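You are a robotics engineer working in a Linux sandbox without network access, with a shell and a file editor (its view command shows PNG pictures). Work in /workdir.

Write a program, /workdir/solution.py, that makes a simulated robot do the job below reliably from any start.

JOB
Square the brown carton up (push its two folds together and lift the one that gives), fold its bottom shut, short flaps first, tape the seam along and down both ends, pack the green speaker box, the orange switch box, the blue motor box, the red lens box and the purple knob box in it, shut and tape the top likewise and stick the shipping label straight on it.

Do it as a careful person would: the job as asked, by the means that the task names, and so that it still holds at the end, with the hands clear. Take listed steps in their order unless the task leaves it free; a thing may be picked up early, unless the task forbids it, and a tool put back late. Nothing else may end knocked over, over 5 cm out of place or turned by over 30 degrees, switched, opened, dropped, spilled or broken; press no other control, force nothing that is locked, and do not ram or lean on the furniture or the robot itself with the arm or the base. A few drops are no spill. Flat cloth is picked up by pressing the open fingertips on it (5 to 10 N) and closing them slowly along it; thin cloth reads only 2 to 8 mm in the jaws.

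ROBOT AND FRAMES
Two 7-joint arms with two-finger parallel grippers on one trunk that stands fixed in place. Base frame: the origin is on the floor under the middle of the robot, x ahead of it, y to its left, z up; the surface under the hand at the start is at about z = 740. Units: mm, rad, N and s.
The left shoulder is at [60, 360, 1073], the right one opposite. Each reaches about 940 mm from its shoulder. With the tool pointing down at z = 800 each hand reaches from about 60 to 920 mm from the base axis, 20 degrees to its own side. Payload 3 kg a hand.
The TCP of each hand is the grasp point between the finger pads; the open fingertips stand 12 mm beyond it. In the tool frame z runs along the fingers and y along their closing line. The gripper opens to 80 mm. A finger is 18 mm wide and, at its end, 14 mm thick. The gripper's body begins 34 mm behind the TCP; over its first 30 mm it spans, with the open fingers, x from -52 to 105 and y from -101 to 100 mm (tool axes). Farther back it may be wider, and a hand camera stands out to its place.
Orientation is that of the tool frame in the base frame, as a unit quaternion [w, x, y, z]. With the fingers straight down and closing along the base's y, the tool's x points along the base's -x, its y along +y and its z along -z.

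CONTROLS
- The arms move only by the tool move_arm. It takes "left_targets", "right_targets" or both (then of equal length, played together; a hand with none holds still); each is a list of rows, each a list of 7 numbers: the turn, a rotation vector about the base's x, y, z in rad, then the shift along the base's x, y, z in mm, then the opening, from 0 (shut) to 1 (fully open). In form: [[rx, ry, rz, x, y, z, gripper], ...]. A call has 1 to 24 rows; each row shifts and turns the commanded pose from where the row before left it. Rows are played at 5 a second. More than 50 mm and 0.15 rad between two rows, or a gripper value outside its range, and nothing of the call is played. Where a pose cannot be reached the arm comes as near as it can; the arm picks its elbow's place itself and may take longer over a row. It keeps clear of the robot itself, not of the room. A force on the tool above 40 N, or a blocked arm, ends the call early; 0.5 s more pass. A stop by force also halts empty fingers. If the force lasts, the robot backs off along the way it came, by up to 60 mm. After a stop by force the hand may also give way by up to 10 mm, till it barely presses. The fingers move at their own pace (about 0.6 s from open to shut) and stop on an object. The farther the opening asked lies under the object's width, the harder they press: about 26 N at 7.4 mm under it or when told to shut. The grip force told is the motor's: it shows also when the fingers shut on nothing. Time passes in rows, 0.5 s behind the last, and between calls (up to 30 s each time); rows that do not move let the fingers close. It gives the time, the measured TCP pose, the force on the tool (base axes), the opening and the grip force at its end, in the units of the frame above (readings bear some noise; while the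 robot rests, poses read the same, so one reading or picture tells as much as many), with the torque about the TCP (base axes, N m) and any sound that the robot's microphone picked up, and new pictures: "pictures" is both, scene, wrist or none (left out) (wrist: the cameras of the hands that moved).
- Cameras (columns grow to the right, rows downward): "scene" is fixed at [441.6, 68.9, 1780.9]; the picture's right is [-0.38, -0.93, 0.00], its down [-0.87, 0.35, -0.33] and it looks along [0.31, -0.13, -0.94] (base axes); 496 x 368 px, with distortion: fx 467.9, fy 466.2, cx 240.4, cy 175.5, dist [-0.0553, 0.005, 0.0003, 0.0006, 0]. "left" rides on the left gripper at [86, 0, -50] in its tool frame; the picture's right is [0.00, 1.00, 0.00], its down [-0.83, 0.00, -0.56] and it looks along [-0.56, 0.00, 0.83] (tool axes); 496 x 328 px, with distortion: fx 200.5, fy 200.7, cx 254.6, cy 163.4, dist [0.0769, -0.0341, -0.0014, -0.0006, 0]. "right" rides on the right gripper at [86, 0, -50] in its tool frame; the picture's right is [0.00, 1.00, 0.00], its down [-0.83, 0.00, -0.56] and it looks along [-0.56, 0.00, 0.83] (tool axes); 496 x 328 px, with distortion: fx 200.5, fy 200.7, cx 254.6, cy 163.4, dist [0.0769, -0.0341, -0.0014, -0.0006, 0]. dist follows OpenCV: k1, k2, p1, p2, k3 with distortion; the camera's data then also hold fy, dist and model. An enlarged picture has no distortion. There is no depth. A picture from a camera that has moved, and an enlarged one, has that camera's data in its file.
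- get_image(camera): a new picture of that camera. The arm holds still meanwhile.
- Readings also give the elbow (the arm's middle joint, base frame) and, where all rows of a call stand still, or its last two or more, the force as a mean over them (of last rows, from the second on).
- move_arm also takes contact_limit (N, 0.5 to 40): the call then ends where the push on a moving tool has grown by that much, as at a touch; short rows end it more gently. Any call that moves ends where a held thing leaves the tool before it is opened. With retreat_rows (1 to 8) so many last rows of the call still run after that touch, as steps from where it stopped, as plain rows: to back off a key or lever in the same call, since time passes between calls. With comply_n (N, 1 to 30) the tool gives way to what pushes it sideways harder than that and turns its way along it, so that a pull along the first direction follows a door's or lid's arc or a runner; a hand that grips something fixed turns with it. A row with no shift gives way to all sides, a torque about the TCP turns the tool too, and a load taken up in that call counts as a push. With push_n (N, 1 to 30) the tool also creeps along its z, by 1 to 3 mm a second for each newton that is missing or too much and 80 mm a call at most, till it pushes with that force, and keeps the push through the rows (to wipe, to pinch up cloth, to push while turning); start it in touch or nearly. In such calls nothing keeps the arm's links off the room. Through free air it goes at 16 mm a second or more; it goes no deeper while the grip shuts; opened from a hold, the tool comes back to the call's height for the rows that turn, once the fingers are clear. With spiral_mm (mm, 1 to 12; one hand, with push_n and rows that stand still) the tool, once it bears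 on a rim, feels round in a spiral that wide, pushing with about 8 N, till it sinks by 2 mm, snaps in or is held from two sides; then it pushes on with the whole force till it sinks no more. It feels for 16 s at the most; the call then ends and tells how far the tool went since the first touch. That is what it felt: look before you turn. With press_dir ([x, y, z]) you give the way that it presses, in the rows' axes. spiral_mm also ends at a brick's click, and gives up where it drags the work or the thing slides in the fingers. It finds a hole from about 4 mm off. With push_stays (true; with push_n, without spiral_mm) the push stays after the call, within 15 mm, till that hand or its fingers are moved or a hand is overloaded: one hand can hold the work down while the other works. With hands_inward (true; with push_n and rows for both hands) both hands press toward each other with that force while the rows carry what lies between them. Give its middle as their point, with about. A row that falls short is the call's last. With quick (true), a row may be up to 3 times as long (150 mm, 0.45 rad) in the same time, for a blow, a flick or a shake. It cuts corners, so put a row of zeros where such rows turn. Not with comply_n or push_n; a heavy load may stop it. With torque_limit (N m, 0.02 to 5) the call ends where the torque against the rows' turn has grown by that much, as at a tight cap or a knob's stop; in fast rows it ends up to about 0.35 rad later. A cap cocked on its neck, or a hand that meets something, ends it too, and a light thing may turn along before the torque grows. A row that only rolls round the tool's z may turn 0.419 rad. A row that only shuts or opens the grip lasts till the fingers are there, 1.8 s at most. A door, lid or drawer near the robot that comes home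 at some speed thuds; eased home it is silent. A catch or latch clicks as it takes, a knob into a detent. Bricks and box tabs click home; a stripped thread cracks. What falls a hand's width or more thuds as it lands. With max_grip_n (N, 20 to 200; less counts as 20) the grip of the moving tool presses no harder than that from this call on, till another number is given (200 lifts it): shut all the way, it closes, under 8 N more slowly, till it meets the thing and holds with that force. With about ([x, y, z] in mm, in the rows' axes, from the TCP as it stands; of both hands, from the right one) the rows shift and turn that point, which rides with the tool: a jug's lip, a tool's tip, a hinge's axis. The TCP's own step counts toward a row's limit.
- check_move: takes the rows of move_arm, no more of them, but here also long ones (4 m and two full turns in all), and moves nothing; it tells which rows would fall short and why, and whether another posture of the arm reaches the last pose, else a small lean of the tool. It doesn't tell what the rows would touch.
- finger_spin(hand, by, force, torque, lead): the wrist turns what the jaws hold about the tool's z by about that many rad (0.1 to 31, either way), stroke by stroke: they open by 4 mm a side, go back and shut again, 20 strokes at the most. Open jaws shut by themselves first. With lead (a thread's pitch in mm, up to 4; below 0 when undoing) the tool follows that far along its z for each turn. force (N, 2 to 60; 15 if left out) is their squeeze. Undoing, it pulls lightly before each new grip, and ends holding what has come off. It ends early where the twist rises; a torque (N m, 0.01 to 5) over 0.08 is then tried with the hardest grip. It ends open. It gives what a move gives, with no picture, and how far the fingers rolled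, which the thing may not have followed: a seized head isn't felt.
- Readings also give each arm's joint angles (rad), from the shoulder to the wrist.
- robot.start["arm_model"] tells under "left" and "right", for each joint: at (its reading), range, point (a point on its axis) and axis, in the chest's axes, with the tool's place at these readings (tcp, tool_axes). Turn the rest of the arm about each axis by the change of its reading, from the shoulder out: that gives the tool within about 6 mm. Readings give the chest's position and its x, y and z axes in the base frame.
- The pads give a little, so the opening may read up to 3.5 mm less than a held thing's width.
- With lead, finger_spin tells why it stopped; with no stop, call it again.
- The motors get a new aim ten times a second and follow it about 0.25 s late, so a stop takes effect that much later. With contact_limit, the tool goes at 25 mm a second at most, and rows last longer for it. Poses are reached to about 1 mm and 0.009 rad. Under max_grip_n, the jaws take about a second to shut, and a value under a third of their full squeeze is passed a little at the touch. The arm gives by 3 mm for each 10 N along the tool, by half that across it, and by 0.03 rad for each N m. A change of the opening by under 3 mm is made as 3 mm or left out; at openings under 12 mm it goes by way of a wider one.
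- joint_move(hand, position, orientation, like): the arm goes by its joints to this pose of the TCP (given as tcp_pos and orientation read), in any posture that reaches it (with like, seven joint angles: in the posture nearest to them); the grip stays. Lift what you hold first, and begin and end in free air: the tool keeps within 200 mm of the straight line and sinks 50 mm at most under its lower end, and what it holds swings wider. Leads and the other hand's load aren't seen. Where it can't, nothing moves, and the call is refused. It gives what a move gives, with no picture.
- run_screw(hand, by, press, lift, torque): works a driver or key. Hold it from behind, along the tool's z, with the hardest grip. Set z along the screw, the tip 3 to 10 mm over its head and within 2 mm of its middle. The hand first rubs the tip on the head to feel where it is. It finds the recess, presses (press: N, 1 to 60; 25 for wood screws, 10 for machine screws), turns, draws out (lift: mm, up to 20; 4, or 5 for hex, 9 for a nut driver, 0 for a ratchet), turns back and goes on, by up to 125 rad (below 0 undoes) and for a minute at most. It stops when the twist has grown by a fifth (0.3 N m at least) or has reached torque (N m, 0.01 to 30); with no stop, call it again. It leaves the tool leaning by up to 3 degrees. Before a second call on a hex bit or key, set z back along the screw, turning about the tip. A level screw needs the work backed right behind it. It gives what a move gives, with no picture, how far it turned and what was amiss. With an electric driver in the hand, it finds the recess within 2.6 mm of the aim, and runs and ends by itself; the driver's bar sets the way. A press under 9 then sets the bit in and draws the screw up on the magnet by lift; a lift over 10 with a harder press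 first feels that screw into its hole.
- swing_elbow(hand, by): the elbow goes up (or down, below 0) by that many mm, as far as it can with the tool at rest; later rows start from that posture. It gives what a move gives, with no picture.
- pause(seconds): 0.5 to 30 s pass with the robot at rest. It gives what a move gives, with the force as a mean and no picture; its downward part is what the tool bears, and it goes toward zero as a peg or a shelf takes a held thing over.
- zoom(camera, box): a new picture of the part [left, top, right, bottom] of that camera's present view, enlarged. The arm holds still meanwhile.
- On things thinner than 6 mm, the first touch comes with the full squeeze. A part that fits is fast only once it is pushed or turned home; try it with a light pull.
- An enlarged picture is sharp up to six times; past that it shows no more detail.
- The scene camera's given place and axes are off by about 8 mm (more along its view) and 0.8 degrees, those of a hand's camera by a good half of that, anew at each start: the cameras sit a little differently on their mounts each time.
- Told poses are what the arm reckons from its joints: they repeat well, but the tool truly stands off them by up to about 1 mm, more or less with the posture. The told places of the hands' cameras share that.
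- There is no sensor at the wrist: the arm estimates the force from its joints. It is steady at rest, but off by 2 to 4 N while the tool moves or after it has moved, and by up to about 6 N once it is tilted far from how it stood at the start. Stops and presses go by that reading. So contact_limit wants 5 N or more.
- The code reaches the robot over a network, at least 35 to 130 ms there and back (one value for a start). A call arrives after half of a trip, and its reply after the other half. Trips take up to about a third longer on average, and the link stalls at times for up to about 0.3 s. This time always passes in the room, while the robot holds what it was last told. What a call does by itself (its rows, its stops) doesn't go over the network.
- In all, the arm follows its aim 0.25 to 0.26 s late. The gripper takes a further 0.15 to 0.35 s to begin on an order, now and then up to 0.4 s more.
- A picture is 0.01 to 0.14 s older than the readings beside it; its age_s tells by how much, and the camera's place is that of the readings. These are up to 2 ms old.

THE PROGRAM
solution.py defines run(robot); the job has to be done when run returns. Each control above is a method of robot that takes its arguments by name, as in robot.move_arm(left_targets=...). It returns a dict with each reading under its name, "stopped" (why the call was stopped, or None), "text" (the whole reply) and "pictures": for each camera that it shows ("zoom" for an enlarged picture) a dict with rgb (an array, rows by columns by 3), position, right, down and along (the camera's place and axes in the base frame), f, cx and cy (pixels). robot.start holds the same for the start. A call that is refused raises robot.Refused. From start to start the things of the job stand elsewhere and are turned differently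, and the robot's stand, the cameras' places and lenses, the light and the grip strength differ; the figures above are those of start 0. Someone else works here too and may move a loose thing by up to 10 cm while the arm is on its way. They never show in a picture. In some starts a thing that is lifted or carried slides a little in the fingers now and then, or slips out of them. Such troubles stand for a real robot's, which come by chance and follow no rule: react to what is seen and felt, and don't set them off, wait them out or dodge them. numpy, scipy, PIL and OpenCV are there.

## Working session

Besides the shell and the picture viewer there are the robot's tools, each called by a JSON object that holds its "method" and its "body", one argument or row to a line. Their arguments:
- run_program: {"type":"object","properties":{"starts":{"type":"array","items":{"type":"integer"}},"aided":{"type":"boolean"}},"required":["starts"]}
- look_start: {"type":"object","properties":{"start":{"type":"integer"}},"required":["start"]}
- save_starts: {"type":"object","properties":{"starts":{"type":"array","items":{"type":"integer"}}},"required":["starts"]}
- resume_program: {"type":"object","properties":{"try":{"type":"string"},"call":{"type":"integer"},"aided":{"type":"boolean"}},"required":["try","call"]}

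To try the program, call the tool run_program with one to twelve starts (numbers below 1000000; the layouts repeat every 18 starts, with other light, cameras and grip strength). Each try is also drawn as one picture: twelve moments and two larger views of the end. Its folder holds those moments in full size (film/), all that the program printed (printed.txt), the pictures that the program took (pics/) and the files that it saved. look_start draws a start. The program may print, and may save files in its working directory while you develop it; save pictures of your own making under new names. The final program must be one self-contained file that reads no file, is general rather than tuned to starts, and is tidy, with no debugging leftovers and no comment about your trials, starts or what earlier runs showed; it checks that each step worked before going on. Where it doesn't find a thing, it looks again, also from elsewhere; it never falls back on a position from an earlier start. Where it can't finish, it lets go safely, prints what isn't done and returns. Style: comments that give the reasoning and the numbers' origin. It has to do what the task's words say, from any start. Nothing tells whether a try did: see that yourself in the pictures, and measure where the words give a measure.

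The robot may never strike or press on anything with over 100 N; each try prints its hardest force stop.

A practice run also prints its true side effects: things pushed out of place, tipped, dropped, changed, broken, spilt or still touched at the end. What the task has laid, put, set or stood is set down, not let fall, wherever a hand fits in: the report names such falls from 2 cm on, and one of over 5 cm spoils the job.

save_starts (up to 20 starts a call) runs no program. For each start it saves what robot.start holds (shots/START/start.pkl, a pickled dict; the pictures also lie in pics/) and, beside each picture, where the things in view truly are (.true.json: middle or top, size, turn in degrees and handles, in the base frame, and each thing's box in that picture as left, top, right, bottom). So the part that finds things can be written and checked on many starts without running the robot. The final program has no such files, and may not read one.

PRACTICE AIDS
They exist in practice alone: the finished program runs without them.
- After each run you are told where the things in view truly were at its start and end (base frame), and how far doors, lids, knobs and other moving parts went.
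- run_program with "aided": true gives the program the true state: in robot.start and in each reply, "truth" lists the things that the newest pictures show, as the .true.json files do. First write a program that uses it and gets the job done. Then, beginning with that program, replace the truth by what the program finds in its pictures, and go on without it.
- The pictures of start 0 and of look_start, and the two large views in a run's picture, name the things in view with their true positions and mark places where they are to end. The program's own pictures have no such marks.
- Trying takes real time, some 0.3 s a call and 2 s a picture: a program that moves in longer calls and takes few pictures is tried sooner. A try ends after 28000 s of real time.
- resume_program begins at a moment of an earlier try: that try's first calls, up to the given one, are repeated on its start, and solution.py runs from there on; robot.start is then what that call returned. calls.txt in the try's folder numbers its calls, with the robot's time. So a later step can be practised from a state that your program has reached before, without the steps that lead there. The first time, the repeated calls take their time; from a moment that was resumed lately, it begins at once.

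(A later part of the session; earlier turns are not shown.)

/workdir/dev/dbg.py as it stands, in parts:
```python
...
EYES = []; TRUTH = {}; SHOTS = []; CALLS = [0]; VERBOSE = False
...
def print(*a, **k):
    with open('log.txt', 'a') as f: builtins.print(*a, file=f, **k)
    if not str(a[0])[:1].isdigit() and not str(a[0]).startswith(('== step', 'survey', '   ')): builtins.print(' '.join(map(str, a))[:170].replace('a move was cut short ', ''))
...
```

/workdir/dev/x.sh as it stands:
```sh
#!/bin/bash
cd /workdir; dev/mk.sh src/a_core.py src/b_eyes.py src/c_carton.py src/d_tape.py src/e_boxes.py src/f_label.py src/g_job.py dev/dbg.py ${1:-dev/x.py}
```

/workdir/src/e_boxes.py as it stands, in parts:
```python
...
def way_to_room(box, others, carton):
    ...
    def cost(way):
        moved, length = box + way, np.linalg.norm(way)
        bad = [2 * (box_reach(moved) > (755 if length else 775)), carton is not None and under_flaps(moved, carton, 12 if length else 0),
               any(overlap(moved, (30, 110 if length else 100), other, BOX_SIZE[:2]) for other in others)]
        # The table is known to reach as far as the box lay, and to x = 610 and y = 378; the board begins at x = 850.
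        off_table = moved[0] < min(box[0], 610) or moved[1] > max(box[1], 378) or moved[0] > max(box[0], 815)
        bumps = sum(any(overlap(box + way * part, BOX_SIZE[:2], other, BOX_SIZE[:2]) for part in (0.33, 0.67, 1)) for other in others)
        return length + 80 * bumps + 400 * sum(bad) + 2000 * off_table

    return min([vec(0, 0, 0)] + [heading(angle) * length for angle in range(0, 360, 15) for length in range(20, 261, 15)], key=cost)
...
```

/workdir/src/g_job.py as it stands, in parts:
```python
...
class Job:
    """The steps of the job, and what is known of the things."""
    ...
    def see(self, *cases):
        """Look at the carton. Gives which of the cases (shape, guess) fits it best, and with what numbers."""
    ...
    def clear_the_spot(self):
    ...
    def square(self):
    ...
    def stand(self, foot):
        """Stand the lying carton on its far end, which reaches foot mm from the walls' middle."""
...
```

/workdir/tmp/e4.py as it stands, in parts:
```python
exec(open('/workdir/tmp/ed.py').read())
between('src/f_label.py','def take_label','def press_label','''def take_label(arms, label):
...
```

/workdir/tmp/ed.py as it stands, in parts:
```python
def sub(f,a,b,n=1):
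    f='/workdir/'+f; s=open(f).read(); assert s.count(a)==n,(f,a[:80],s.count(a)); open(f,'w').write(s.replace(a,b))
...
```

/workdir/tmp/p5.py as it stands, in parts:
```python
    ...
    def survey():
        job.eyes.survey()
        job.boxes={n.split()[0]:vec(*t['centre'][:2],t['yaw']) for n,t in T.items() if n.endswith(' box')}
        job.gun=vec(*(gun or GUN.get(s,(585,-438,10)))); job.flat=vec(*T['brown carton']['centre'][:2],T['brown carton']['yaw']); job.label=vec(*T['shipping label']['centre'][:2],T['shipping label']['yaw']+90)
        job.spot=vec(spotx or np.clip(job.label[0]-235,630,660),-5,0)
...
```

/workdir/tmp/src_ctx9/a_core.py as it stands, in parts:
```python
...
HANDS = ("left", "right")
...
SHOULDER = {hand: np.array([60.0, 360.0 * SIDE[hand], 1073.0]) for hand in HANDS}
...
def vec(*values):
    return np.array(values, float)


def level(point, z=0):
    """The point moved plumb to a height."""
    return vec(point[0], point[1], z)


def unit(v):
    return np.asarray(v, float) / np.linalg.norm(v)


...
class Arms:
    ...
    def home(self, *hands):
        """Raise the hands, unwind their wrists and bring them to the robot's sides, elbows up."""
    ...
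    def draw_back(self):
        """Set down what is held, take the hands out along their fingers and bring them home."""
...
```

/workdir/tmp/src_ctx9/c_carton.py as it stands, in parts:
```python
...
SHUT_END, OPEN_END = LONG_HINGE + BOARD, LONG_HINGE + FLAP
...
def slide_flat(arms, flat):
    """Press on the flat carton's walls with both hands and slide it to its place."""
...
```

{"method": "run_program", "body": {
  "starts": [1022,1028,26,29,21],
  "aided": true
}}

```text
start 1022: the program ran to its end; ended at 53 s after 39 calls; force stops 1, the hardest at 40 N; side effects: wj label is still touched; wj spares3 is still touched; picture: runs/072_start1022/film.png
truly, at the start (base frame, mm): brown carton middle [701.0, -19.0, 742.0], turned -104.0 degrees; green speaker box middle [806.0, 150.0, 757.0], turned -12.0 degrees; brown carton inside top [658.0, -8.0, 818.0], turned -104.0 degrees; orange switch box middle [634.0, 316.0, 757.0], turned -6.0 degrees; blue motor box middle [706.0, 162.0, 757.0], turned 3.0 degrees; red lens box middle [720.0, 312.0, 757.0], turned -85.0 degrees; purple knob box middle [809.0, 262.0, 757.0], turned 82.0 degrees; shipping label middle [870.0, -295.0, 815.0], turned -90.0 degrees; brown carton back bottom flap middle [578.0, -142.0, 751.0], turned to 0.0 degrees (shut 90.0, open 0.0); brown carton back wall middle [664.0, -164.0, 751.0], turned to 178.0 degrees (shut 90.0, open 0.0); brown carton back top flap middle [750.0, -186.0, 751.0], turned to 0.0 degrees (shut 90.0, open 0.0); brown carton front bottom flap middle [615.0, 3.0, 742.0], turned to 0.0 degrees (shut 90.0, open 0.0); brown carton left bottom flap middle [628.0, 36.0, 748.0], turned to 0.0 degrees (shut 90.0, open 0.0); brown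 carton left wall middle [710.0, 15.0, 748.0], turned to 2.0 degrees (shut 90.0, open 0.0); brown carton front top flap middle [788.0, -41.0, 742.0], turned to 0.0 degrees (shut 90.0, open 0.0); brown carton left top flap middle [792.0, -6.0, 748.0], turned to 0.0 degrees (shut 90.0, open 0.0)
truly, at the end (base frame, mm): green speaker box middle [806.0, 150.0, 757.0], turned -12.0 degrees; brown carton inside top [658.0, -8.0, 818.0], turned -104.0 degrees; orange switch box middle [634.0, 316.0, 757.0], turned -6.0 degrees; blue motor box middle [706.0, 162.0, 757.0], turned 3.0 degrees; red lens box middle [721.0, 312.0, 757.0], turned -85.0 degrees; purple knob box middle [809.0, 262.0, 757.0], turned 82.0 degrees; shipping label middle [800.0, -295.0, 979.0], turned -90.0 degrees; label feeder middle [896.0, -295.0, 777.0], turned -90.0 degrees; brown carton right top flap middle [738.0, -219.0, 744.0], turned to -0.0 degrees (shut 90.0, open 0.0); brown carton back top flap middle [750.0, -186.0, 751.0], turned to 0.0 degrees (shut 90.0, open 0.0); brown carton left bottom flap middle [628.0, 36.0, 748.0], turned to 0.0 degrees (shut 90.0, open 0.0); red tape gun middle [674.0, -456.0, 769.0], turned 10.0 degrees; brown carton left wall middle [710.0, 15.0, 748.0], turned to 2.0 degrees (shut 90.0, open 0.0); brown carton back wall middle [664.0, -164.0, 751.0], turned to 178.0 degrees (shut 90.0, open 0.0); brown carton front bottom flap middle [615.0, 3.0, 742.0], turned to 0.0 degrees (shut 90.0, open 0.0); brown carton left top flap middle [792.0, -6.0, 748.0], turned to 0.0 degrees (shut 90.0, open 0.0)
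truly, parts that move: brown carton back bottom flap turns from 90 (shut) to 0 (open) degrees: 0 at the start, 0 to 0 on the way, 0 at the end; brown carton back wall turns from 90 (shut) to 0 (open) degrees: 178 at the start, 178 to 178 on the way, 178 at the end; brown carton back top flap turns from 90 (shut) to 0 (open) degrees: 0 at the start, 0 to 0 on the way, 0 at the end; brown carton front bottom flap turns from 90 (shut) to 0 (open) degrees: 0 at the start, 0 to 0 on the way, 0 at the end; brown carton left bottom flap turns from 90 (shut) to 0 (open) degrees: 0 at the start, 0 to 0 on the way, 0 at the end; brown carton left wall turns from 90 (shut) to 0 (open) degrees: 2 at the start, 2 to 2 on the way, 2 at the end; brown carton front top flap turns from 90 (shut) to 0 (open) degrees: 0 at the start, 0 to 0 on the way, 0 at the end; brown carton left top flap turns from 90 (shut) to 0 (open) degrees: 0 at the start, 0 to 0 on the way, 0 at the end
offset 5.5
TROUBLE (stopped in row 1 (left hand): the force on the tool passed its limit at 40 N (the readings are from after the stop); the commanded pose is n

start 1028: the program ran to its end; ended at 42 s after 32 calls; force stops 0; side effects: wj label is still touched; picture: runs/072_start1028/film.png
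truly, at the start (base frame, mm): brown carton middle [737.0, -64.0, 742.0], turned -94.0 degrees; green speaker box middle [706.0, 217.0, 757.0], turned -163.0 degrees; brown carton inside top [692.0, -61.0, 818.0], turned -94.0 degrees; orange switch box middle [719.0, 319.0, 757.0], turned 108.0 degrees; blue motor box middle [561.0, 273.0, 757.0], turned 92.0 degrees; red lens box middle [591.0, 173.0, 757.0], turned 9.0 degrees; purple knob box middle [834.0, 213.0, 757.0], turned -97.0 degrees; shipping label middle [908.0, -352.0, 815.0], turned -80.0 degrees; brown carton back bottom flap middle [639.0, -208.0, 751.0], turned to 0.0 degrees (shut 90.0, open 0.0); brown carton front bottom flap middle [648.0, -58.0, 742.0], turned to 0.0 degrees (shut 90.0, open 0.0); brown carton left bottom flap middle [654.0, -23.0, 748.0], turned to 0.0 degrees (shut 90.0, open 0.0); brown carton right bottom flap middle [640.0, -243.0, 744.0], turned to -0.0 degrees (shut 90.0, open 0.0); brown carton back wall middle [727.0, -214.0, 751.0], turned to 178.0 degrees (shut 90.0, open 0.0); brown carton left wall middle [739.0, -29.0, 748.0], turned to 2.0 degrees (shut 90.0, open 0.0); brown carton back top flap middle [816.0, -219.0, 751.0], turned to 0.0 degrees (shut 90.0, open 0.0); brown carton front top flap middle [826.0, -70.0, 742.0], turned to 0.0 degrees (shut 90.0, open 0.0)
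truly, at the end (base frame, mm): brown carton middle [737.0, -64.0, 742.0], turned -94.0 degrees; green speaker box middle [706.0, 217.0, 757.0], turned -163.0 degrees; brown carton inside top [692.0, -61.0, 818.0], turned -94.0 degrees; orange switch box middle [719.0, 319.0, 757.0], turned 108.0 degrees; blue motor box middle [561.0, 273.0, 757.0], turned 92.0 degrees; red lens box middle [591.0, 173.0, 757.0], turned 9.0 degrees; purple knob box middle [834.0, 213.0, 757.0], turned -97.0 degrees; shipping label middle [837.0, -364.0, 974.0], turned -80.0 degrees; label feeder middle [933.0, -347.0, 777.0], turned -80.0 degrees; brown carton right top flap middle [810.0, -254.0, 744.0], turned to -0.0 degrees (shut 90.0, open 0.0); brown carton back top flap middle [816.0, -219.0, 751.0], turned to 0.0 degrees (shut 90.0, open 0.0); brown carton right wall middle [725.0, -249.0, 744.0], turned to 2.0 degrees (shut 90.0, open 0.0); red tape gun middle [684.0, -543.0, 769.0], turned 16.0 degrees; brown carton back wall middle [727.0, -214.0, 751.0], turned to 178.0 degrees (shut 90.0, open 0.0); brown carton back bottom flap middle [639.0, -208.0, 751.0], turned to 0.0 degrees (shut 90.0, open 0.0); brown carton front top flap middle [826.0, -70.0, 742.0], turned to 0.0 degrees (shut 90.0, open 0.0)
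truly, parts that move: brown carton back bottom flap turns from 90 (shut) to 0 (open) degrees: 0 at the start, 0 to 0 on the way, 0 at the end; brown carton front bottom flap turns from 90 (shut) to 0 (open) degrees: 0 at the start, 0 to 0 on the way, 0 at the end; brown carton left bottom flap turns from 90 (shut) to 0 (open) degrees: 0 at the start, 0 to 0 on the way, 0 at the end; brown carton right bottom flap turns from 90 (shut) to 0 (open) degrees: -0 at the start, -0 to -0 on the way, -0 at the end; brown carton back wall turns from 90 (shut) to 0 (open) degrees: 178 at the start, 178 to 178 on the way, 178 at the end; brown carton left wall turns from 90 (shut) to 0 (open) degrees: 2 at the start, 2 to 2 on the way, 2 at the end; brown carton back top flap turns from 90 (shut) to 0 (open) degrees: 0 at the start, 0 to 0 on the way, 0 at the end; brown carton front top flap turns from 90 (shut) to 0 (open) degrees: 0 at the start, 0 to 0 on the way, 0 at the end
offset -3

start 26: the program ran to its end; ended at 42 s after 32 calls; force stops 0; side effects: wj label is still touched; picture: runs/072_start26/film.png
truly, at the start (base frame, mm): brown carton middle [707.0, -70.0, 742.0], turned -105.0 degrees; green speaker box middle [592.0, 164.0, 757.0], turned -125.0 degrees; brown carton inside top [663.0, -58.0, 818.0], turned -105.0 degrees; orange switch box middle [590.0, 340.0, 757.0], turned -126.0 degrees; blue motor box middle [842.0, 260.0, 757.0], turned 50.0 degrees; red lens box middle [718.0, 331.0, 757.0], turned -141.0 degrees; purple knob box middle [795.0, 105.0, 757.0], turned -26.0 degrees; shipping label middle [907.0, -381.0, 815.0], turned -91.0 degrees; brown carton back bottom flap middle [583.0, -192.0, 751.0],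 turned to 0.0 degrees (shut 90.0, open 0.0); brown carton back wall middle [669.0, -215.0, 751.0], turned to 178.0 degrees (shut 90.0, open 0.0); brown carton front bottom flap middle [621.0, -47.0, 742.0], turned to 0.0 degrees (shut 90.0, open 0.0); brown carton left bottom flap middle [633.0, -14.0, 748.0], turned to 0.0 degrees (shut 90.0, open 0.0); brown carton back top flap middle [754.0, -237.0, 751.0], turned to 0.0 degrees (shut 90.0, open 0.0); brown carton left wall middle [716.0, -36.0, 748.0], turned to 2.0 degrees (shut 90.0, open 0.0); brown carton front top flap middle [793.0, -92.0, 742.0], turned to 0.0 degrees (shut 90.0, open 0.0); brown carton left top flap middle [798.0, -57.0, 748.0], turned to 0.0 degrees (shut 90.0, open 0.0)
truly, at the end (base frame, mm): brown carton middle [707.0, -70.0, 742.0], turned -105.0 degrees; green speaker box middle [592.0, 164.0, 757.0], turned -125.0 degrees; brown carton inside top [663.0, -58.0, 818.0], turned -105.0 degrees; orange switch box middle [590.0, 340.0, 757.0], turned -126.0 degrees; blue motor box middle [842.0, 260.0, 757.0], turned 50.0 degrees; red lens box middle [718.0, 331.0, 757.0], turned -141.0 degrees; purple knob box middle [795.0, 105.0, 757.0], turned -26.0 degrees; shipping label middle [837.0, -381.0, 978.0], turned -91.0 degrees; label feeder middle [933.0, -381.0, 777.0], turned -91.0 degrees; red tape gun middle [683.0, -521.0, 769.0], turned 10.0 degrees; brown carton right top flap middle [742.0, -270.0, 744.0], turned to -0.0 degrees (shut 90.0, open 0.0); brown carton back top flap middle [754.0, -237.0, 751.0], turned to 0.0 degrees (shut 90.0, open 0.0); brown carton back wall middle [669.0, -215.0, 751.0], turned to 178.0 degrees (shut 90.0, open 0.0); brown carton back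 bottom flap middle [583.0, -192.0, 751.0], turned to 0.0 degrees (shut 90.0, open 0.0); brown carton front top flap middle [793.0, -92.0, 742.0], turned to 0.0 degrees (shut 90.0, open 0.0); leaflet middle [988.0, -53.0, 873.0], turned -90.0 degrees
truly, parts that move: brown carton back bottom flap turns from 90 (shut) to 0 (open) degrees: 0 at the start, 0 to 0 on the way, 0 at the end; brown carton back wall turns from 90 (shut) to 0 (open) degrees: 178 at the start, 178 to 178 on the way, 178 at the end; brown carton front bottom flap turns from 90 (shut) to 0 (open) degrees: 0 at the start, 0 to 0 on the way, 0 at the end; brown carton left bottom flap turns from 90 (shut) to 0 (open) degrees: 0 at the start, 0 to 0 on the way, 0 at the end; brown carton back top flap turns from 90 (shut) to 0 (open) degrees: 0 at the start, 0 to 0 on the way, 0 at the end; brown carton left wall turns from 90 (shut) to 0 (open) degrees: 2 at the start, 2 to 2 on the way, 2 at the end; brown carton front top flap turns from 90 (shut) to 0 (open) degrees: 0 at the start, 0 to 0 on the way, 0 at the end; brown carton left top flap turns from 90 (shut) to 0 (open) degrees: 0 at the start, 0 to 0 on the way, 0 at the end
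offset 5.5

start 29: the program ran to its end; ended at 40 s after 32 calls; force stops 0; side effects: wj label is still touched; picture: runs/072_start29/film.png
truly, at the start (base frame, mm): brown carton middle [671.0, -11.0, 742.0], turned -84.0 degrees; green speaker box middle [598.0, 265.0, 757.0], turned 11.0 degrees; brown carton inside top [627.0, -16.0, 818.0], turned -84.0 degrees; orange switch box middle [605.0, 402.0, 757.0], turned -121.0 degrees; blue motor box middle [729.0, 189.0, 757.0], turned 13.0 degrees; red lens box middle [740.0, 351.0, 757.0], turned 83.0 degrees; purple knob box middle [822.0, 241.0, 757.0], turned -89.0 degrees; shipping label middle [904.0, -318.0, 815.0], turned -104.0 degrees; brown carton back bottom flap middle [598.0, -170.0, 751.0], turned to 0.0 degrees (shut 90.0, open 0.0); brown carton back wall middle [687.0, -160.0, 751.0], turned to 178.0 degrees (shut 90.0, open 0.0); brown carton front bottom flap middle [583.0, -20.0, 742.0], turned to 0.0 degrees (shut 90.0, open 0.0); brown carton left bottom flap middle [583.0, 15.0, 748.0], turned to 0.0 degrees (shut 90.0, open 0.0); brown carton left wall middle [668.0, 24.0, 748.0], turned to 2.0 degrees (shut 90.0, open 0.0); brown carton back top flap middle [775.0, -151.0, 751.0], turned to 0.0 degrees (shut 90.0, open 0.0); brown carton front top flap middle [760.0, -2.0, 742.0], turned to 0.0 degrees (shut 90.0, open 0.0); brown carton left top flap middle [752.0, 32.0, 748.0], turned to 0.0 degrees (shut 90.0, open 0.0)
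truly, at the end (base frame, mm): brown carton middle [671.0, -11.0, 742.0], turned -84.0 degrees; green speaker box middle [598.0, 265.0, 757.0], turned 11.0 degrees; brown carton inside top [627.0, -16.0, 818.0], turned -84.0 degrees; orange switch box middle [605.0, 402.0, 757.0], turned -121.0 degrees; blue motor box middle [729.0, 189.0, 757.0], turned 13.0 degrees; red lens box middle [740.0, 351.0, 757.0], turned 83.0 degrees; purple knob box middle [822.0, 241.0, 757.0], turned -89.0 degrees; shipping label middle [835.0, -301.0, 978.0], turned -104.0 degrees; label feeder middle [929.0, -324.0, 777.0], turned -104.0 degrees; brown carton right top flap middle [775.0, -187.0, 744.0], turned to -0.0 degrees (shut 90.0, open 0.0); brown carton back top flap middle [775.0, -151.0, 751.0], turned to 0.0 degrees (shut 90.0, open 0.0); brown carton back wall middle [687.0, -160.0, 751.0], turned to 178.0 degrees (shut 90.0, open 0.0); red tape gun middle [677.0, -480.0, 769.0], turned 11.0 degrees; brown carton back bottom flap middle [598.0, -170.0, 751.0], turned to 0.0 degrees (shut 90.0, open 0.0); leaflet middle [974.0, -5.0, 873.0], turned -91.0 degrees; brown carton front top flap middle [760.0, -2.0, 742.0], turned to 0.0 degrees (shut 90.0, open 0.0)
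truly, parts that move: brown carton back bottom flap turns from 90 (shut) to 0 (open) degrees: 0 at the start, 0 to 0 on the way, 0 at the end; brown carton back wall turns from 90 (shut) to 0 (open) degrees: 178 at the start, 178 to 178 on the way, 178 at the end; brown carton front bottom flap turns from 90 (shut) to 0 (open) degrees: 0 at the start, 0 to 0 on the way, 0 at the end; brown carton left bottom flap turns from 90 (shut) to 0 (open) degrees: 0 at the start, 0 to 0 on the way, 0 at the end; brown carton left wall turns from 90 (shut) to 0 (open) degrees: 2 at the start, 2 to 2 on the way, 2 at the end; brown carton back top flap turns from 90 (shut) to 0 (open) degrees: 0 at the start, 0 to 0 on the way, 0 at the end; brown carton front top flap turns from 90 (shut) to 0 (open) degrees: 0 at the start, 0 to 0 on the way, 0 at the end; brown carton left top flap turns from 90 (shut) to 0 (open) degrees: 0 at the start, 0 to 0 on the way, 0 at the end
offset 5.5

start 21: the program ran to its end; ended at 39 s after 32 calls; force stops 0; side effects: wj label is still touched; picture: runs/072_start21/film.png
truly, at the start (base frame, mm): brown carton middle [660.0, -35.0, 742.0], turned -92.0 degrees; green speaker box middle [651.0, 144.0, 757.0], turned -73.0 degrees; brown carton inside top [615.0, -34.0, 818.0], turned -92.0 degrees; orange switch box middle [777.0, 283.0, 757.0], turned 9.0 degrees; blue motor box middle [630.0, 250.0, 757.0], turned -9.0 degrees; red lens box middle [625.0, 378.0, 757.0], turned -11.0 degrees; purple knob box middle [786.0, 170.0, 757.0], turned -60.0 degrees; shipping label middle [887.0, -343.0, 815.0], turned -88.0 degrees; brown carton back wall middle [656.0, -185.0, 751.0], turned to 178.0 degrees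 (shut 90.0, open 0.0); brown carton back top flap middle [745.0, -187.0, 751.0], turned to 0.0 degrees (shut 90.0, open 0.0); brown carton back bottom flap middle [567.0, -182.0, 751.0], turned to 0.0 degrees (shut 90.0, open 0.0); brown carton front top flap middle [749.0, -37.0, 742.0], turned to 0.0 degrees (shut 90.0, open 0.0); brown carton left wall middle [661.0, 0.0, 748.0], turned to 2.0 degrees (shut 90.0, open 0.0); brown carton left top flap middle [746.0, -2.0, 748.0], turned to 0.0 degrees (shut 90.0, open 0.0); brown carton front bottom flap middle [571.0, -32.0, 742.0], turned to 0.0 degrees (shut 90.0, open 0.0); brown carton left bottom flap middle [576.0, 3.0, 748.0], turned to 0.0 degrees (shut 90.0, open 0.0)
truly, at the end (base frame, mm): brown carton middle [660.0, -35.0, 742.0], turned -92.0 degrees; green speaker box middle [651.0, 144.0, 757.0], turned -73.0 degrees; brown carton inside top [615.0, -34.0, 818.0], turned -92.0 degrees; orange switch box middle [777.0, 283.0, 757.0], turned 9.0 degrees; blue motor box middle [630.0, 250.0, 757.0], turned -9.0 degrees; red lens box middle [625.0, 378.0, 757.0], turned -11.0 degrees; purple knob box middle [786.0, 170.0, 757.0], turned -60.0 degrees; shipping label middle [817.0, -347.0, 977.0], turned -88.0 degrees; label feeder middle [913.0, -342.0, 777.0], turned -88.0 degrees; red tape gun middle [715.0, -492.0, 769.0], turned -2.0 degrees; brown carton right top flap middle [740.0, -222.0, 744.0], turned to -0.0 degrees (shut 90.0, open 0.0); brown carton back top flap middle [745.0, -187.0, 751.0], turned to 0.0 degrees (shut 90.0, open 0.0); brown carton back wall middle [656.0, -185.0, 751.0], turned to 178.0 degrees (shut 90.0, open 0.0); brown carton back bottom flap middle [567.0,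 -182.0, 751.0], turned to 0.0 degrees (shut 90.0, open 0.0); leaflet middle [956.0, -36.0, 873.0], turned -88.0 degrees; brown carton front top flap middle [749.0, -37.0, 742.0], turned to 0.0 degrees (shut 90.0, open 0.0)
truly, parts that move: brown carton back wall turns from 90 (shut) to 0 (open) degrees: 178 at the start, 178 to 178 on the way, 178 at the end; brown carton back top flap turns from 90 (shut) to 0 (open) degrees: 0 at the start, 0 to 0 on the way, 0 at the end; brown carton back bottom flap turns from 90 (shut) to 0 (open) degrees: 0 at the start, 0 to 0 on the way, 0 at the end; brown carton front top flap turns from 90 (shut) to 0 (open) degrees: 0 at the start, 0 to 0 on the way, 0 at the end; brown carton left wall turns from 90 (shut) to 0 (open) degrees: 2 at the start, 2 to 2 on the way, 2 at the end; brown carton left top flap turns from 90 (shut) to 0 (open) degrees: 0 at the start, 0 to 0 on the way, 0 at the end; brown carton front bottom flap turns from 90 (shut) to 0 (open) degrees: 0 at the start, 0 to 0 on the way, 0 at the end; brown carton left bottom flap turns from 90 (shut) to 0 (open) degrees: 0 at the start, 0 to 0 on the way, 0 at the end
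offset 3.5
```

```bash
cd /workdir
grep -h -E "^offset|label (bent|pinched|lifted)" runs/072_*/log.txt | sed -E 's/L \[[^]]*\] R//' | cut -c1-110; sed -n '/search/,$p' runs/072_start1022/log.txt | cut -c1-150
```

```text
offset 5.5
27 label bent  [ 1.1 -1.2 -2.9]  [ 875. -295.  829.  -90.    0.]
29 label pinched  [ 1.4 -1.5 -1.9]  0.3 [ 875. -295.  827.  -90.    3.]
32 label lifted  [ 0.9 -1.3 -3.9]  0.3 [ 800. -296.  978.  -90.   49.]
offset -3
27 label bent  [ 0.3  2.9 -4.4]  [ 910. -351.  825.  -80.    0.]
29 label pinched  [2.2 1.7 0.1]  0.2 [ 904. -352.  836.  -80.   35.]
32 label lifted  [-0.4  2.9 -3.6]  0.2 [ 838. -364.  974.  -80.   48.]
offset 3.5
27 label bent  [-0.5 -0.5  0.7]  [ 891. -343.  827.  -88.    0.]
29 label pinched  [-1.3 -0.9  2.4]  0.4 [ 891. -343.  827.  -88.    1.]
32 label lifted  [ 0.2 -0.5  0. ]  0.4 [ 817. -347.  977.  -88.   48.]
offset 5.5
27 label bent  [-1.5  0.5  0.1]  [ 911. -381.  828.  -91.    0.]
29 label pinched  [-3.   0.2  0.4]  0.4 [ 911. -381.  827.  -91.    2.]
32 label lifted  [ 0.2 -0.3 -0.5]  0.4 [ 837. -381.  978.  -91.   49.]
offset 5.5
27 label bent  [0.6 0.9 0.4]  [ 908. -319.  828. -104.    0.]
29 label pinched  [-0.7 -0.3 -0.3]  0.4 [ 908. -319.  827. -104.    2.]
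32 label lifted  [2.4 0.9 0.1]  0.4 [ 836. -302.  978. -104.   48.]
34 search L [-0.4 -2.2  1.2] R [ 0.4 -1.6 -1.3]  red box (array([717.6, 310.6,  96.9,  75. ,  50. ,  34. ]), 1.0)
0 [-3.7 -0.4 12.6] [-0.16, 0.24, 0.03] [710.2 309.9 787.5] [720. 312. 757. -85.   0.]
   ! 39 stopped in row 1 (left hand): the force on the tool passed its limit at 40 N (the readings are from after the  []
      left [711.2 309.9 787.9] F [-1.   0.5  4.2] T [-0.2  0.1 -0. ] q -0.46 0.8 0.54 1.87 -0.78 0.5 -2.64
      right [ 768.  -295.1 1012.8] F [ 0.4 -1.7 -1.1] T [-0.1  0.2  0.3] q -0.83 0.62 0.95 1.88 -2.01 0.33 0.06
TROUBLE a move was cut short (stopped in row 1 (left hand): the force on the tool passed its limit at 40 N (the readings are from after the stop); the
```

```bash
cd /workdir; cat > tmp/e5.py <<'E'
exec(open('/workdir/tmp/ed.py').read())
sub('src/e_boxes.py','''        return length + 80 * bumps + 400 * sum(bad) + 2000 * off_table
''','''        # Fingertips that are pushed away from the shoulder judder and dig in.
        outward = way @ unit(level(level(box) - SHOULDER["left"])) > 0.15 * length
        return length + 80 * bumps + 400 * sum(bad) + 2000 * (off_table or outward)
''')
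E
python3 tmp/e5.py; cat > dev/x.py <<'E'


def run(robot):
    global FLAT_PLACE
    job = Job(robot); EYES.append(job.eyes); arms = job.arms
    job.survey(); arms.home(*HANDS)
    try:
        job.clear_the_spot()
        for place in (vec(600, 20, -90), vec(665, 20, -90), vec(600, 55, -90)):
            job.flat = job.see((flat_shape, job.flat))[1]
            FLAT_PLACE = place; arms.home(*HANDS)
            try: slide_flat(arms, job.flat)
            except Trouble as e: print('TROUBLE', e); arms.draw_back()
            job.flat = place
        job.square(); job.stand(OPEN_END)
    except Trouble as e: print('TROUBLE', e)
    pickle.dump(SHOTS, open('views.pkl', 'wb'))
E
dev/x.sh
```

```text
(no output)
```

{"method": "run_program", "body": {
  "starts": [1022,1020],
  "aided": true
}}

```text
start 1022: the program ran to its end; ended at 381 s after 211 calls; force stops 1, the hardest at 40 N; side effects: none; picture: runs/073_start1022/film.png
truly, at the start (base frame, mm): brown carton middle [701.0, -19.0, 742.0], turned -104.0 degrees; green speaker box middle [806.0, 150.0, 757.0], turned -12.0 degrees; brown carton inside top [658.0, -8.0, 818.0], turned -104.0 degrees; orange switch box middle [634.0, 316.0, 757.0], turned -6.0 degrees; blue motor box middle [706.0, 162.0, 757.0], turned 3.0 degrees; red lens box middle [720.0, 312.0, 757.0], turned -85.0 degrees; purple knob box middle [809.0, 262.0, 757.0], turned 82.0 degrees; shipping label middle [870.0, -295.0, 815.0], turned -90.0 degrees; brown carton back bottom flap middle [578.0, -142.0, 751.0], turned to 0.0 degrees (shut 90.0, open 0.0); brown carton back wall middle [664.0, -164.0, 751.0], turned to 178.0 degrees (shut 90.0, open 0.0); brown carton back top flap middle [750.0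, -186.0, 751.0], turned to 0.0 degrees (shut 90.0, open 0.0); brown carton front bottom flap middle [615.0, 3.0, 742.0], turned to 0.0 degrees (shut 90.0, open 0.0); brown carton left bottom flap middle [628.0, 36.0, 748.0], turned to 0.0 degrees (shut 90.0, open 0.0); brown carton left wall middle [710.0, 15.0, 748.0], turned to 2.0 degrees (shut 90.0, open 0.0); brown carton front top flap middle [788.0, -41.0, 742.0], turned to 0.0 degrees (shut 90.0, open 0.0); brown carton left top flap middle [792.0, -6.0, 748.0], turned to 0.0 degrees (shut 90.0, open 0.0)
truly, at the end (base frame, mm): brown carton middle [564.0, -28.0, 866.0], turned -65.0 degrees; green speaker box middle [816.0, 229.0, 757.0], turned 25.0 degrees; brown carton inside top [633.0, 5.0, 911.0], turned -65.0 degrees; orange switch box middle [634.0, 316.0, 757.0], turned -6.0 degrees; blue motor box middle [716.0, 380.0, 757.0], turned 25.0 degrees; red lens box middle [814.0, 379.0, 757.0], turned -156.0 degrees; purple knob box middle [756.0, 299.0, 757.0], turned 25.0 degrees; shipping label middle [870.0, -295.0, 815.0], turned -90.0 degrees; brown carton left bottom flap middle [587.0, 103.0, 951.0], turned to 0.0 degrees (shut 90.0, open 0.0); brown carton front bottom flap middle [564.0, -28.0, 955.0], turned to 0.4 degrees (shut 90.0, open 0.0); brown carton right bottom flap middle [683.0, -99.0, 951.0], turned to 0.0 degrees (shut 90.0, open 0.0); brown carton back bottom flap middle [705.0, 32.0, 955.0], turned to 0.4 degrees (shut 90.0, open 0.0); brown carton left wall middle [587.0, 103.0, 866.0], turned to 87.7 degrees (shut 90.0, open 0.0); brown carton right wall middle [683.0, -99.0, 866.0], turned to 87.7 degrees (shut 90.0, open 0.0); brown carton back wall middle [705.0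, 33.0, 866.0], turned to 92.3 degrees (shut 90.0, open 0.0); brown carton left top flap middle [587.0, 103.0, 782.0], turned to 0.0 degrees (shut 90.0, open 0.0)
truly, parts that move: brown carton back bottom flap turns from 90 (shut) to 0 (open) degrees: 0 at the start, -2.2 to 0.4 on the way, 0.4 at the end; brown carton back wall turns from 90 (shut) to 0 (open) degrees: 178 at the start, 45 to 178 on the way, 92.3 at the end; brown carton back top flap turns from 90 (shut) to 0 (open) degrees: 0 at the start, -0.2 to 0 on the way, -0.2 at the end; brown carton front bottom flap turns from 90 (shut) to 0 (open) degrees: 0 at the start, 0 to 0.4 on the way, 0.4 at the end; brown carton left bottom flap turns from 90 (shut) to 0 (open) degrees: 0 at the start, 0 to 0 on the way, 0 at the end; brown carton left wall turns from 90 (shut) to 0 (open) degrees: 2 at the start, 2 to 135 on the way, 87.7 at the end; brown carton front top flap turns from 90 (shut) to 0 (open) degrees: 0 at the start, 0 to 0.1 on the way, 0.1 at the end; brown carton left top flap turns from 90 (shut) to 0 (open) degrees: 0 at the start, 0 to 0 on the way, 0 at the end

start 1020: the program ran to its end; ended at 282 s after 161 calls; force stops 0; side effects: none; picture: runs/073_start1020/film.png
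truly, at the start (base frame, mm): brown carton middle [700.0, 65.0, 742.0], turned -90.0 degrees; green speaker box middle [649.0, 310.0, 757.0], turned -117.0 degrees; brown carton inside top [655.0, 65.0, 818.0], turned -90.0 degrees; orange switch box middle [640.0, 418.0, 757.0], turned 77.0 degrees; blue motor box middle [837.0, 366.0, 757.0], turned 125.0 degrees; red lens box middle [758.0, 228.0, 757.0], turned -175.0 degrees; purple knob box middle [539.0, 319.0, 757.0], turned 87.0 degrees; shipping label middle [870.0, -245.0, 815.0], turned -90.0 degrees; brown carton back bottom flap middle [611.0, -85.0, 751.0], turned to 0.0 degrees (shut 90.0, open 0.0); brown carton front bottom flap middle [611.0, 65.0, 742.0], turned to 0.0 degrees (shut 90.0, open 0.0); brown carton left bottom flap middle [615.0, 100.0, 748.0], turned to 0.0 degrees (shut 90.0, open 0.0); brown carton back wall middle [700.0, -85.0, 751.0], turned to 178.0 degrees (shut 90.0, open 0.0); brown carton left wall middle [700.0, 100.0, 748.0], turned to 2.0 degrees (shut 90.0, open 0.0); brown carton back top flap middle [789.0, -85.0, 751.0], turned to 0.0 degrees (shut 90.0, open 0.0); brown carton front top flap middle [789.0, 65.0, 742.0], turned to 0.0 degrees (shut 90.0, open 0.0); brown carton left top flap middle [785.0, 100.0, 748.0], turned to 0.0 degrees (shut 90.0, open 0.0)
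truly, at the end (base frame, mm): brown carton middle [559.0, -26.0, 866.0], turned -65.0 degrees; green speaker box middle [649.0, 310.0, 757.0], turned -117.0 degrees; brown carton inside top [628.0, 7.0, 911.0], turned -65.0 degrees; orange switch box middle [640.0, 418.0, 757.0], turned 77.0 degrees; blue motor box middle [755.0, 417.0, 757.0], turned 26.0 degrees; red lens box middle [816.0, 347.0, 757.0], turned -155.0 degrees; purple knob box middle [539.0, 319.0, 757.0], turned 87.0 degrees; shipping label middle [870.0, -245.0, 815.0], turned -90.0 degrees; brown carton left bottom flap middle [582.0, 104.0, 951.0], turned to 0.0 degrees (shut 90.0, open 0.0); brown carton front bottom flap middle [559.0, -26.0, 955.0], turned to 0.1 degrees (shut 90.0, open 0.0); brown carton right bottom flap middle [678.0, -98.0, 951.0], turned to 0.0 degrees (shut 90.0, open 0.0); brown carton back bottom flap middle [701.0, 32.0, 955.0], turned to 0.4 degrees (shut 90.0, open 0.0); brown carton left wall middle [582.0, 104.0, 866.0], turned to 86.7 degrees (shut 90.0, open 0.0); brown carton right wall middle [678.0, -98.0, 866.0], turned to 86.7 degrees (shut 90.0, open 0.0); brown carton back wall middle [701.0, 32.0, 866.0], turned to 93.3 degrees (shut 90.0, open 0.0); brown carton left top flap middle [582.0, 104.0, 782.0], turned to 0.0 degrees (shut 90.0, open 0.0)
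truly, parts that move: brown carton back bottom flap turns from 90 (shut) to 0 (open) degrees: 0 at the start, -2.3 to 0.4 on the way, 0.4 at the end; brown carton front bottom flap turns from 90 (shut) to 0 (open) degrees: 0 at the start, 0 to 0.1 on the way, 0.1 at the end; brown carton left bottom flap turns from 90 (shut) to 0 (open) degrees: 0 at the start, 0 to 0 on the way, 0 at the end; brown carton back wall turns from 90 (shut) to 0 (open) degrees: 178 at the start, 45 to 178 on the way, 93.3 at the end; brown carton left wall turns from 90 (shut) to 0 (open) degrees: 2 at the start, 2 to 135 on the way, 86.7 at the end; brown carton back top flap turns from 90 (shut) to 0 (open) degrees: 0 at the start, 0 to 0 on the way, 0 at the end; brown carton front top flap turns from 90 (shut) to 0 (open) degrees: 0 at the start, 0 to 0.1 on the way, 0.1 at the end; brown carton left top flap turns from 90 (shut) to 0 (open) degrees: 0 at the start, 0 to 0 on the way, 0 at the end
```

```bash
cd /workdir && ls runs | tail -5 && for d in runs/073_*; do echo == $d; grep -n -E "passed its limit|slid L|dragged" $d/log.txt | head -20; done; wc -l src/*.py
```

```text
072_start21
072_start26
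072_start29
073_start1020
073_start1022
== runs/073_start1020
8:32 dragged L [-0.9 -1.8 10.1] R [0.  0.5 1.2] 
15:78 slid L [3.6 2.2 9.6] R [ 9.4  4.3 15.8] 
18:95 slid L [-10.4   1.5  11.6] R [-12.1  -1.9  20. ] 
21:112 slid L [ 4.1 -4.4  8.8] R [ 9.5 -7.3 14.8] 
== runs/073_start1022
8:   ! 32 stopped in row 7 (left hand): the force on the tool passed its limit at 40 N (the readings are from after the  []
11:32 dragged L [ 0.7 -0.9  2.4] R [ 0.   0.3 -2.3] 
18:42 dragged L [ 7.   3.1 12.3] R [ 0.6 -1.3 -2.9] 
25:52 dragged L [ 6.5  0.9 13.1] R [ 1.8 -0.4  0.2] 
36:128 slid L [ 7.2 -1.8 13.1] R [10.7 -5.9 11.8] 
39:145 slid L [-7.4  1.9 13.2] R [-13.4  -3.5  20.3] 
42:162 slid L [ 6.8 -4.7 11.8] R [12.1 -8.1 14.9] 
  238 src/a_core.py
  262 src/b_eyes.py
  318 src/c_carton.py
  303 src/d_tape.py
  217 src/e_boxes.py
   89 src/f_label.py
  400 src/g_job.py
 1827 total
```

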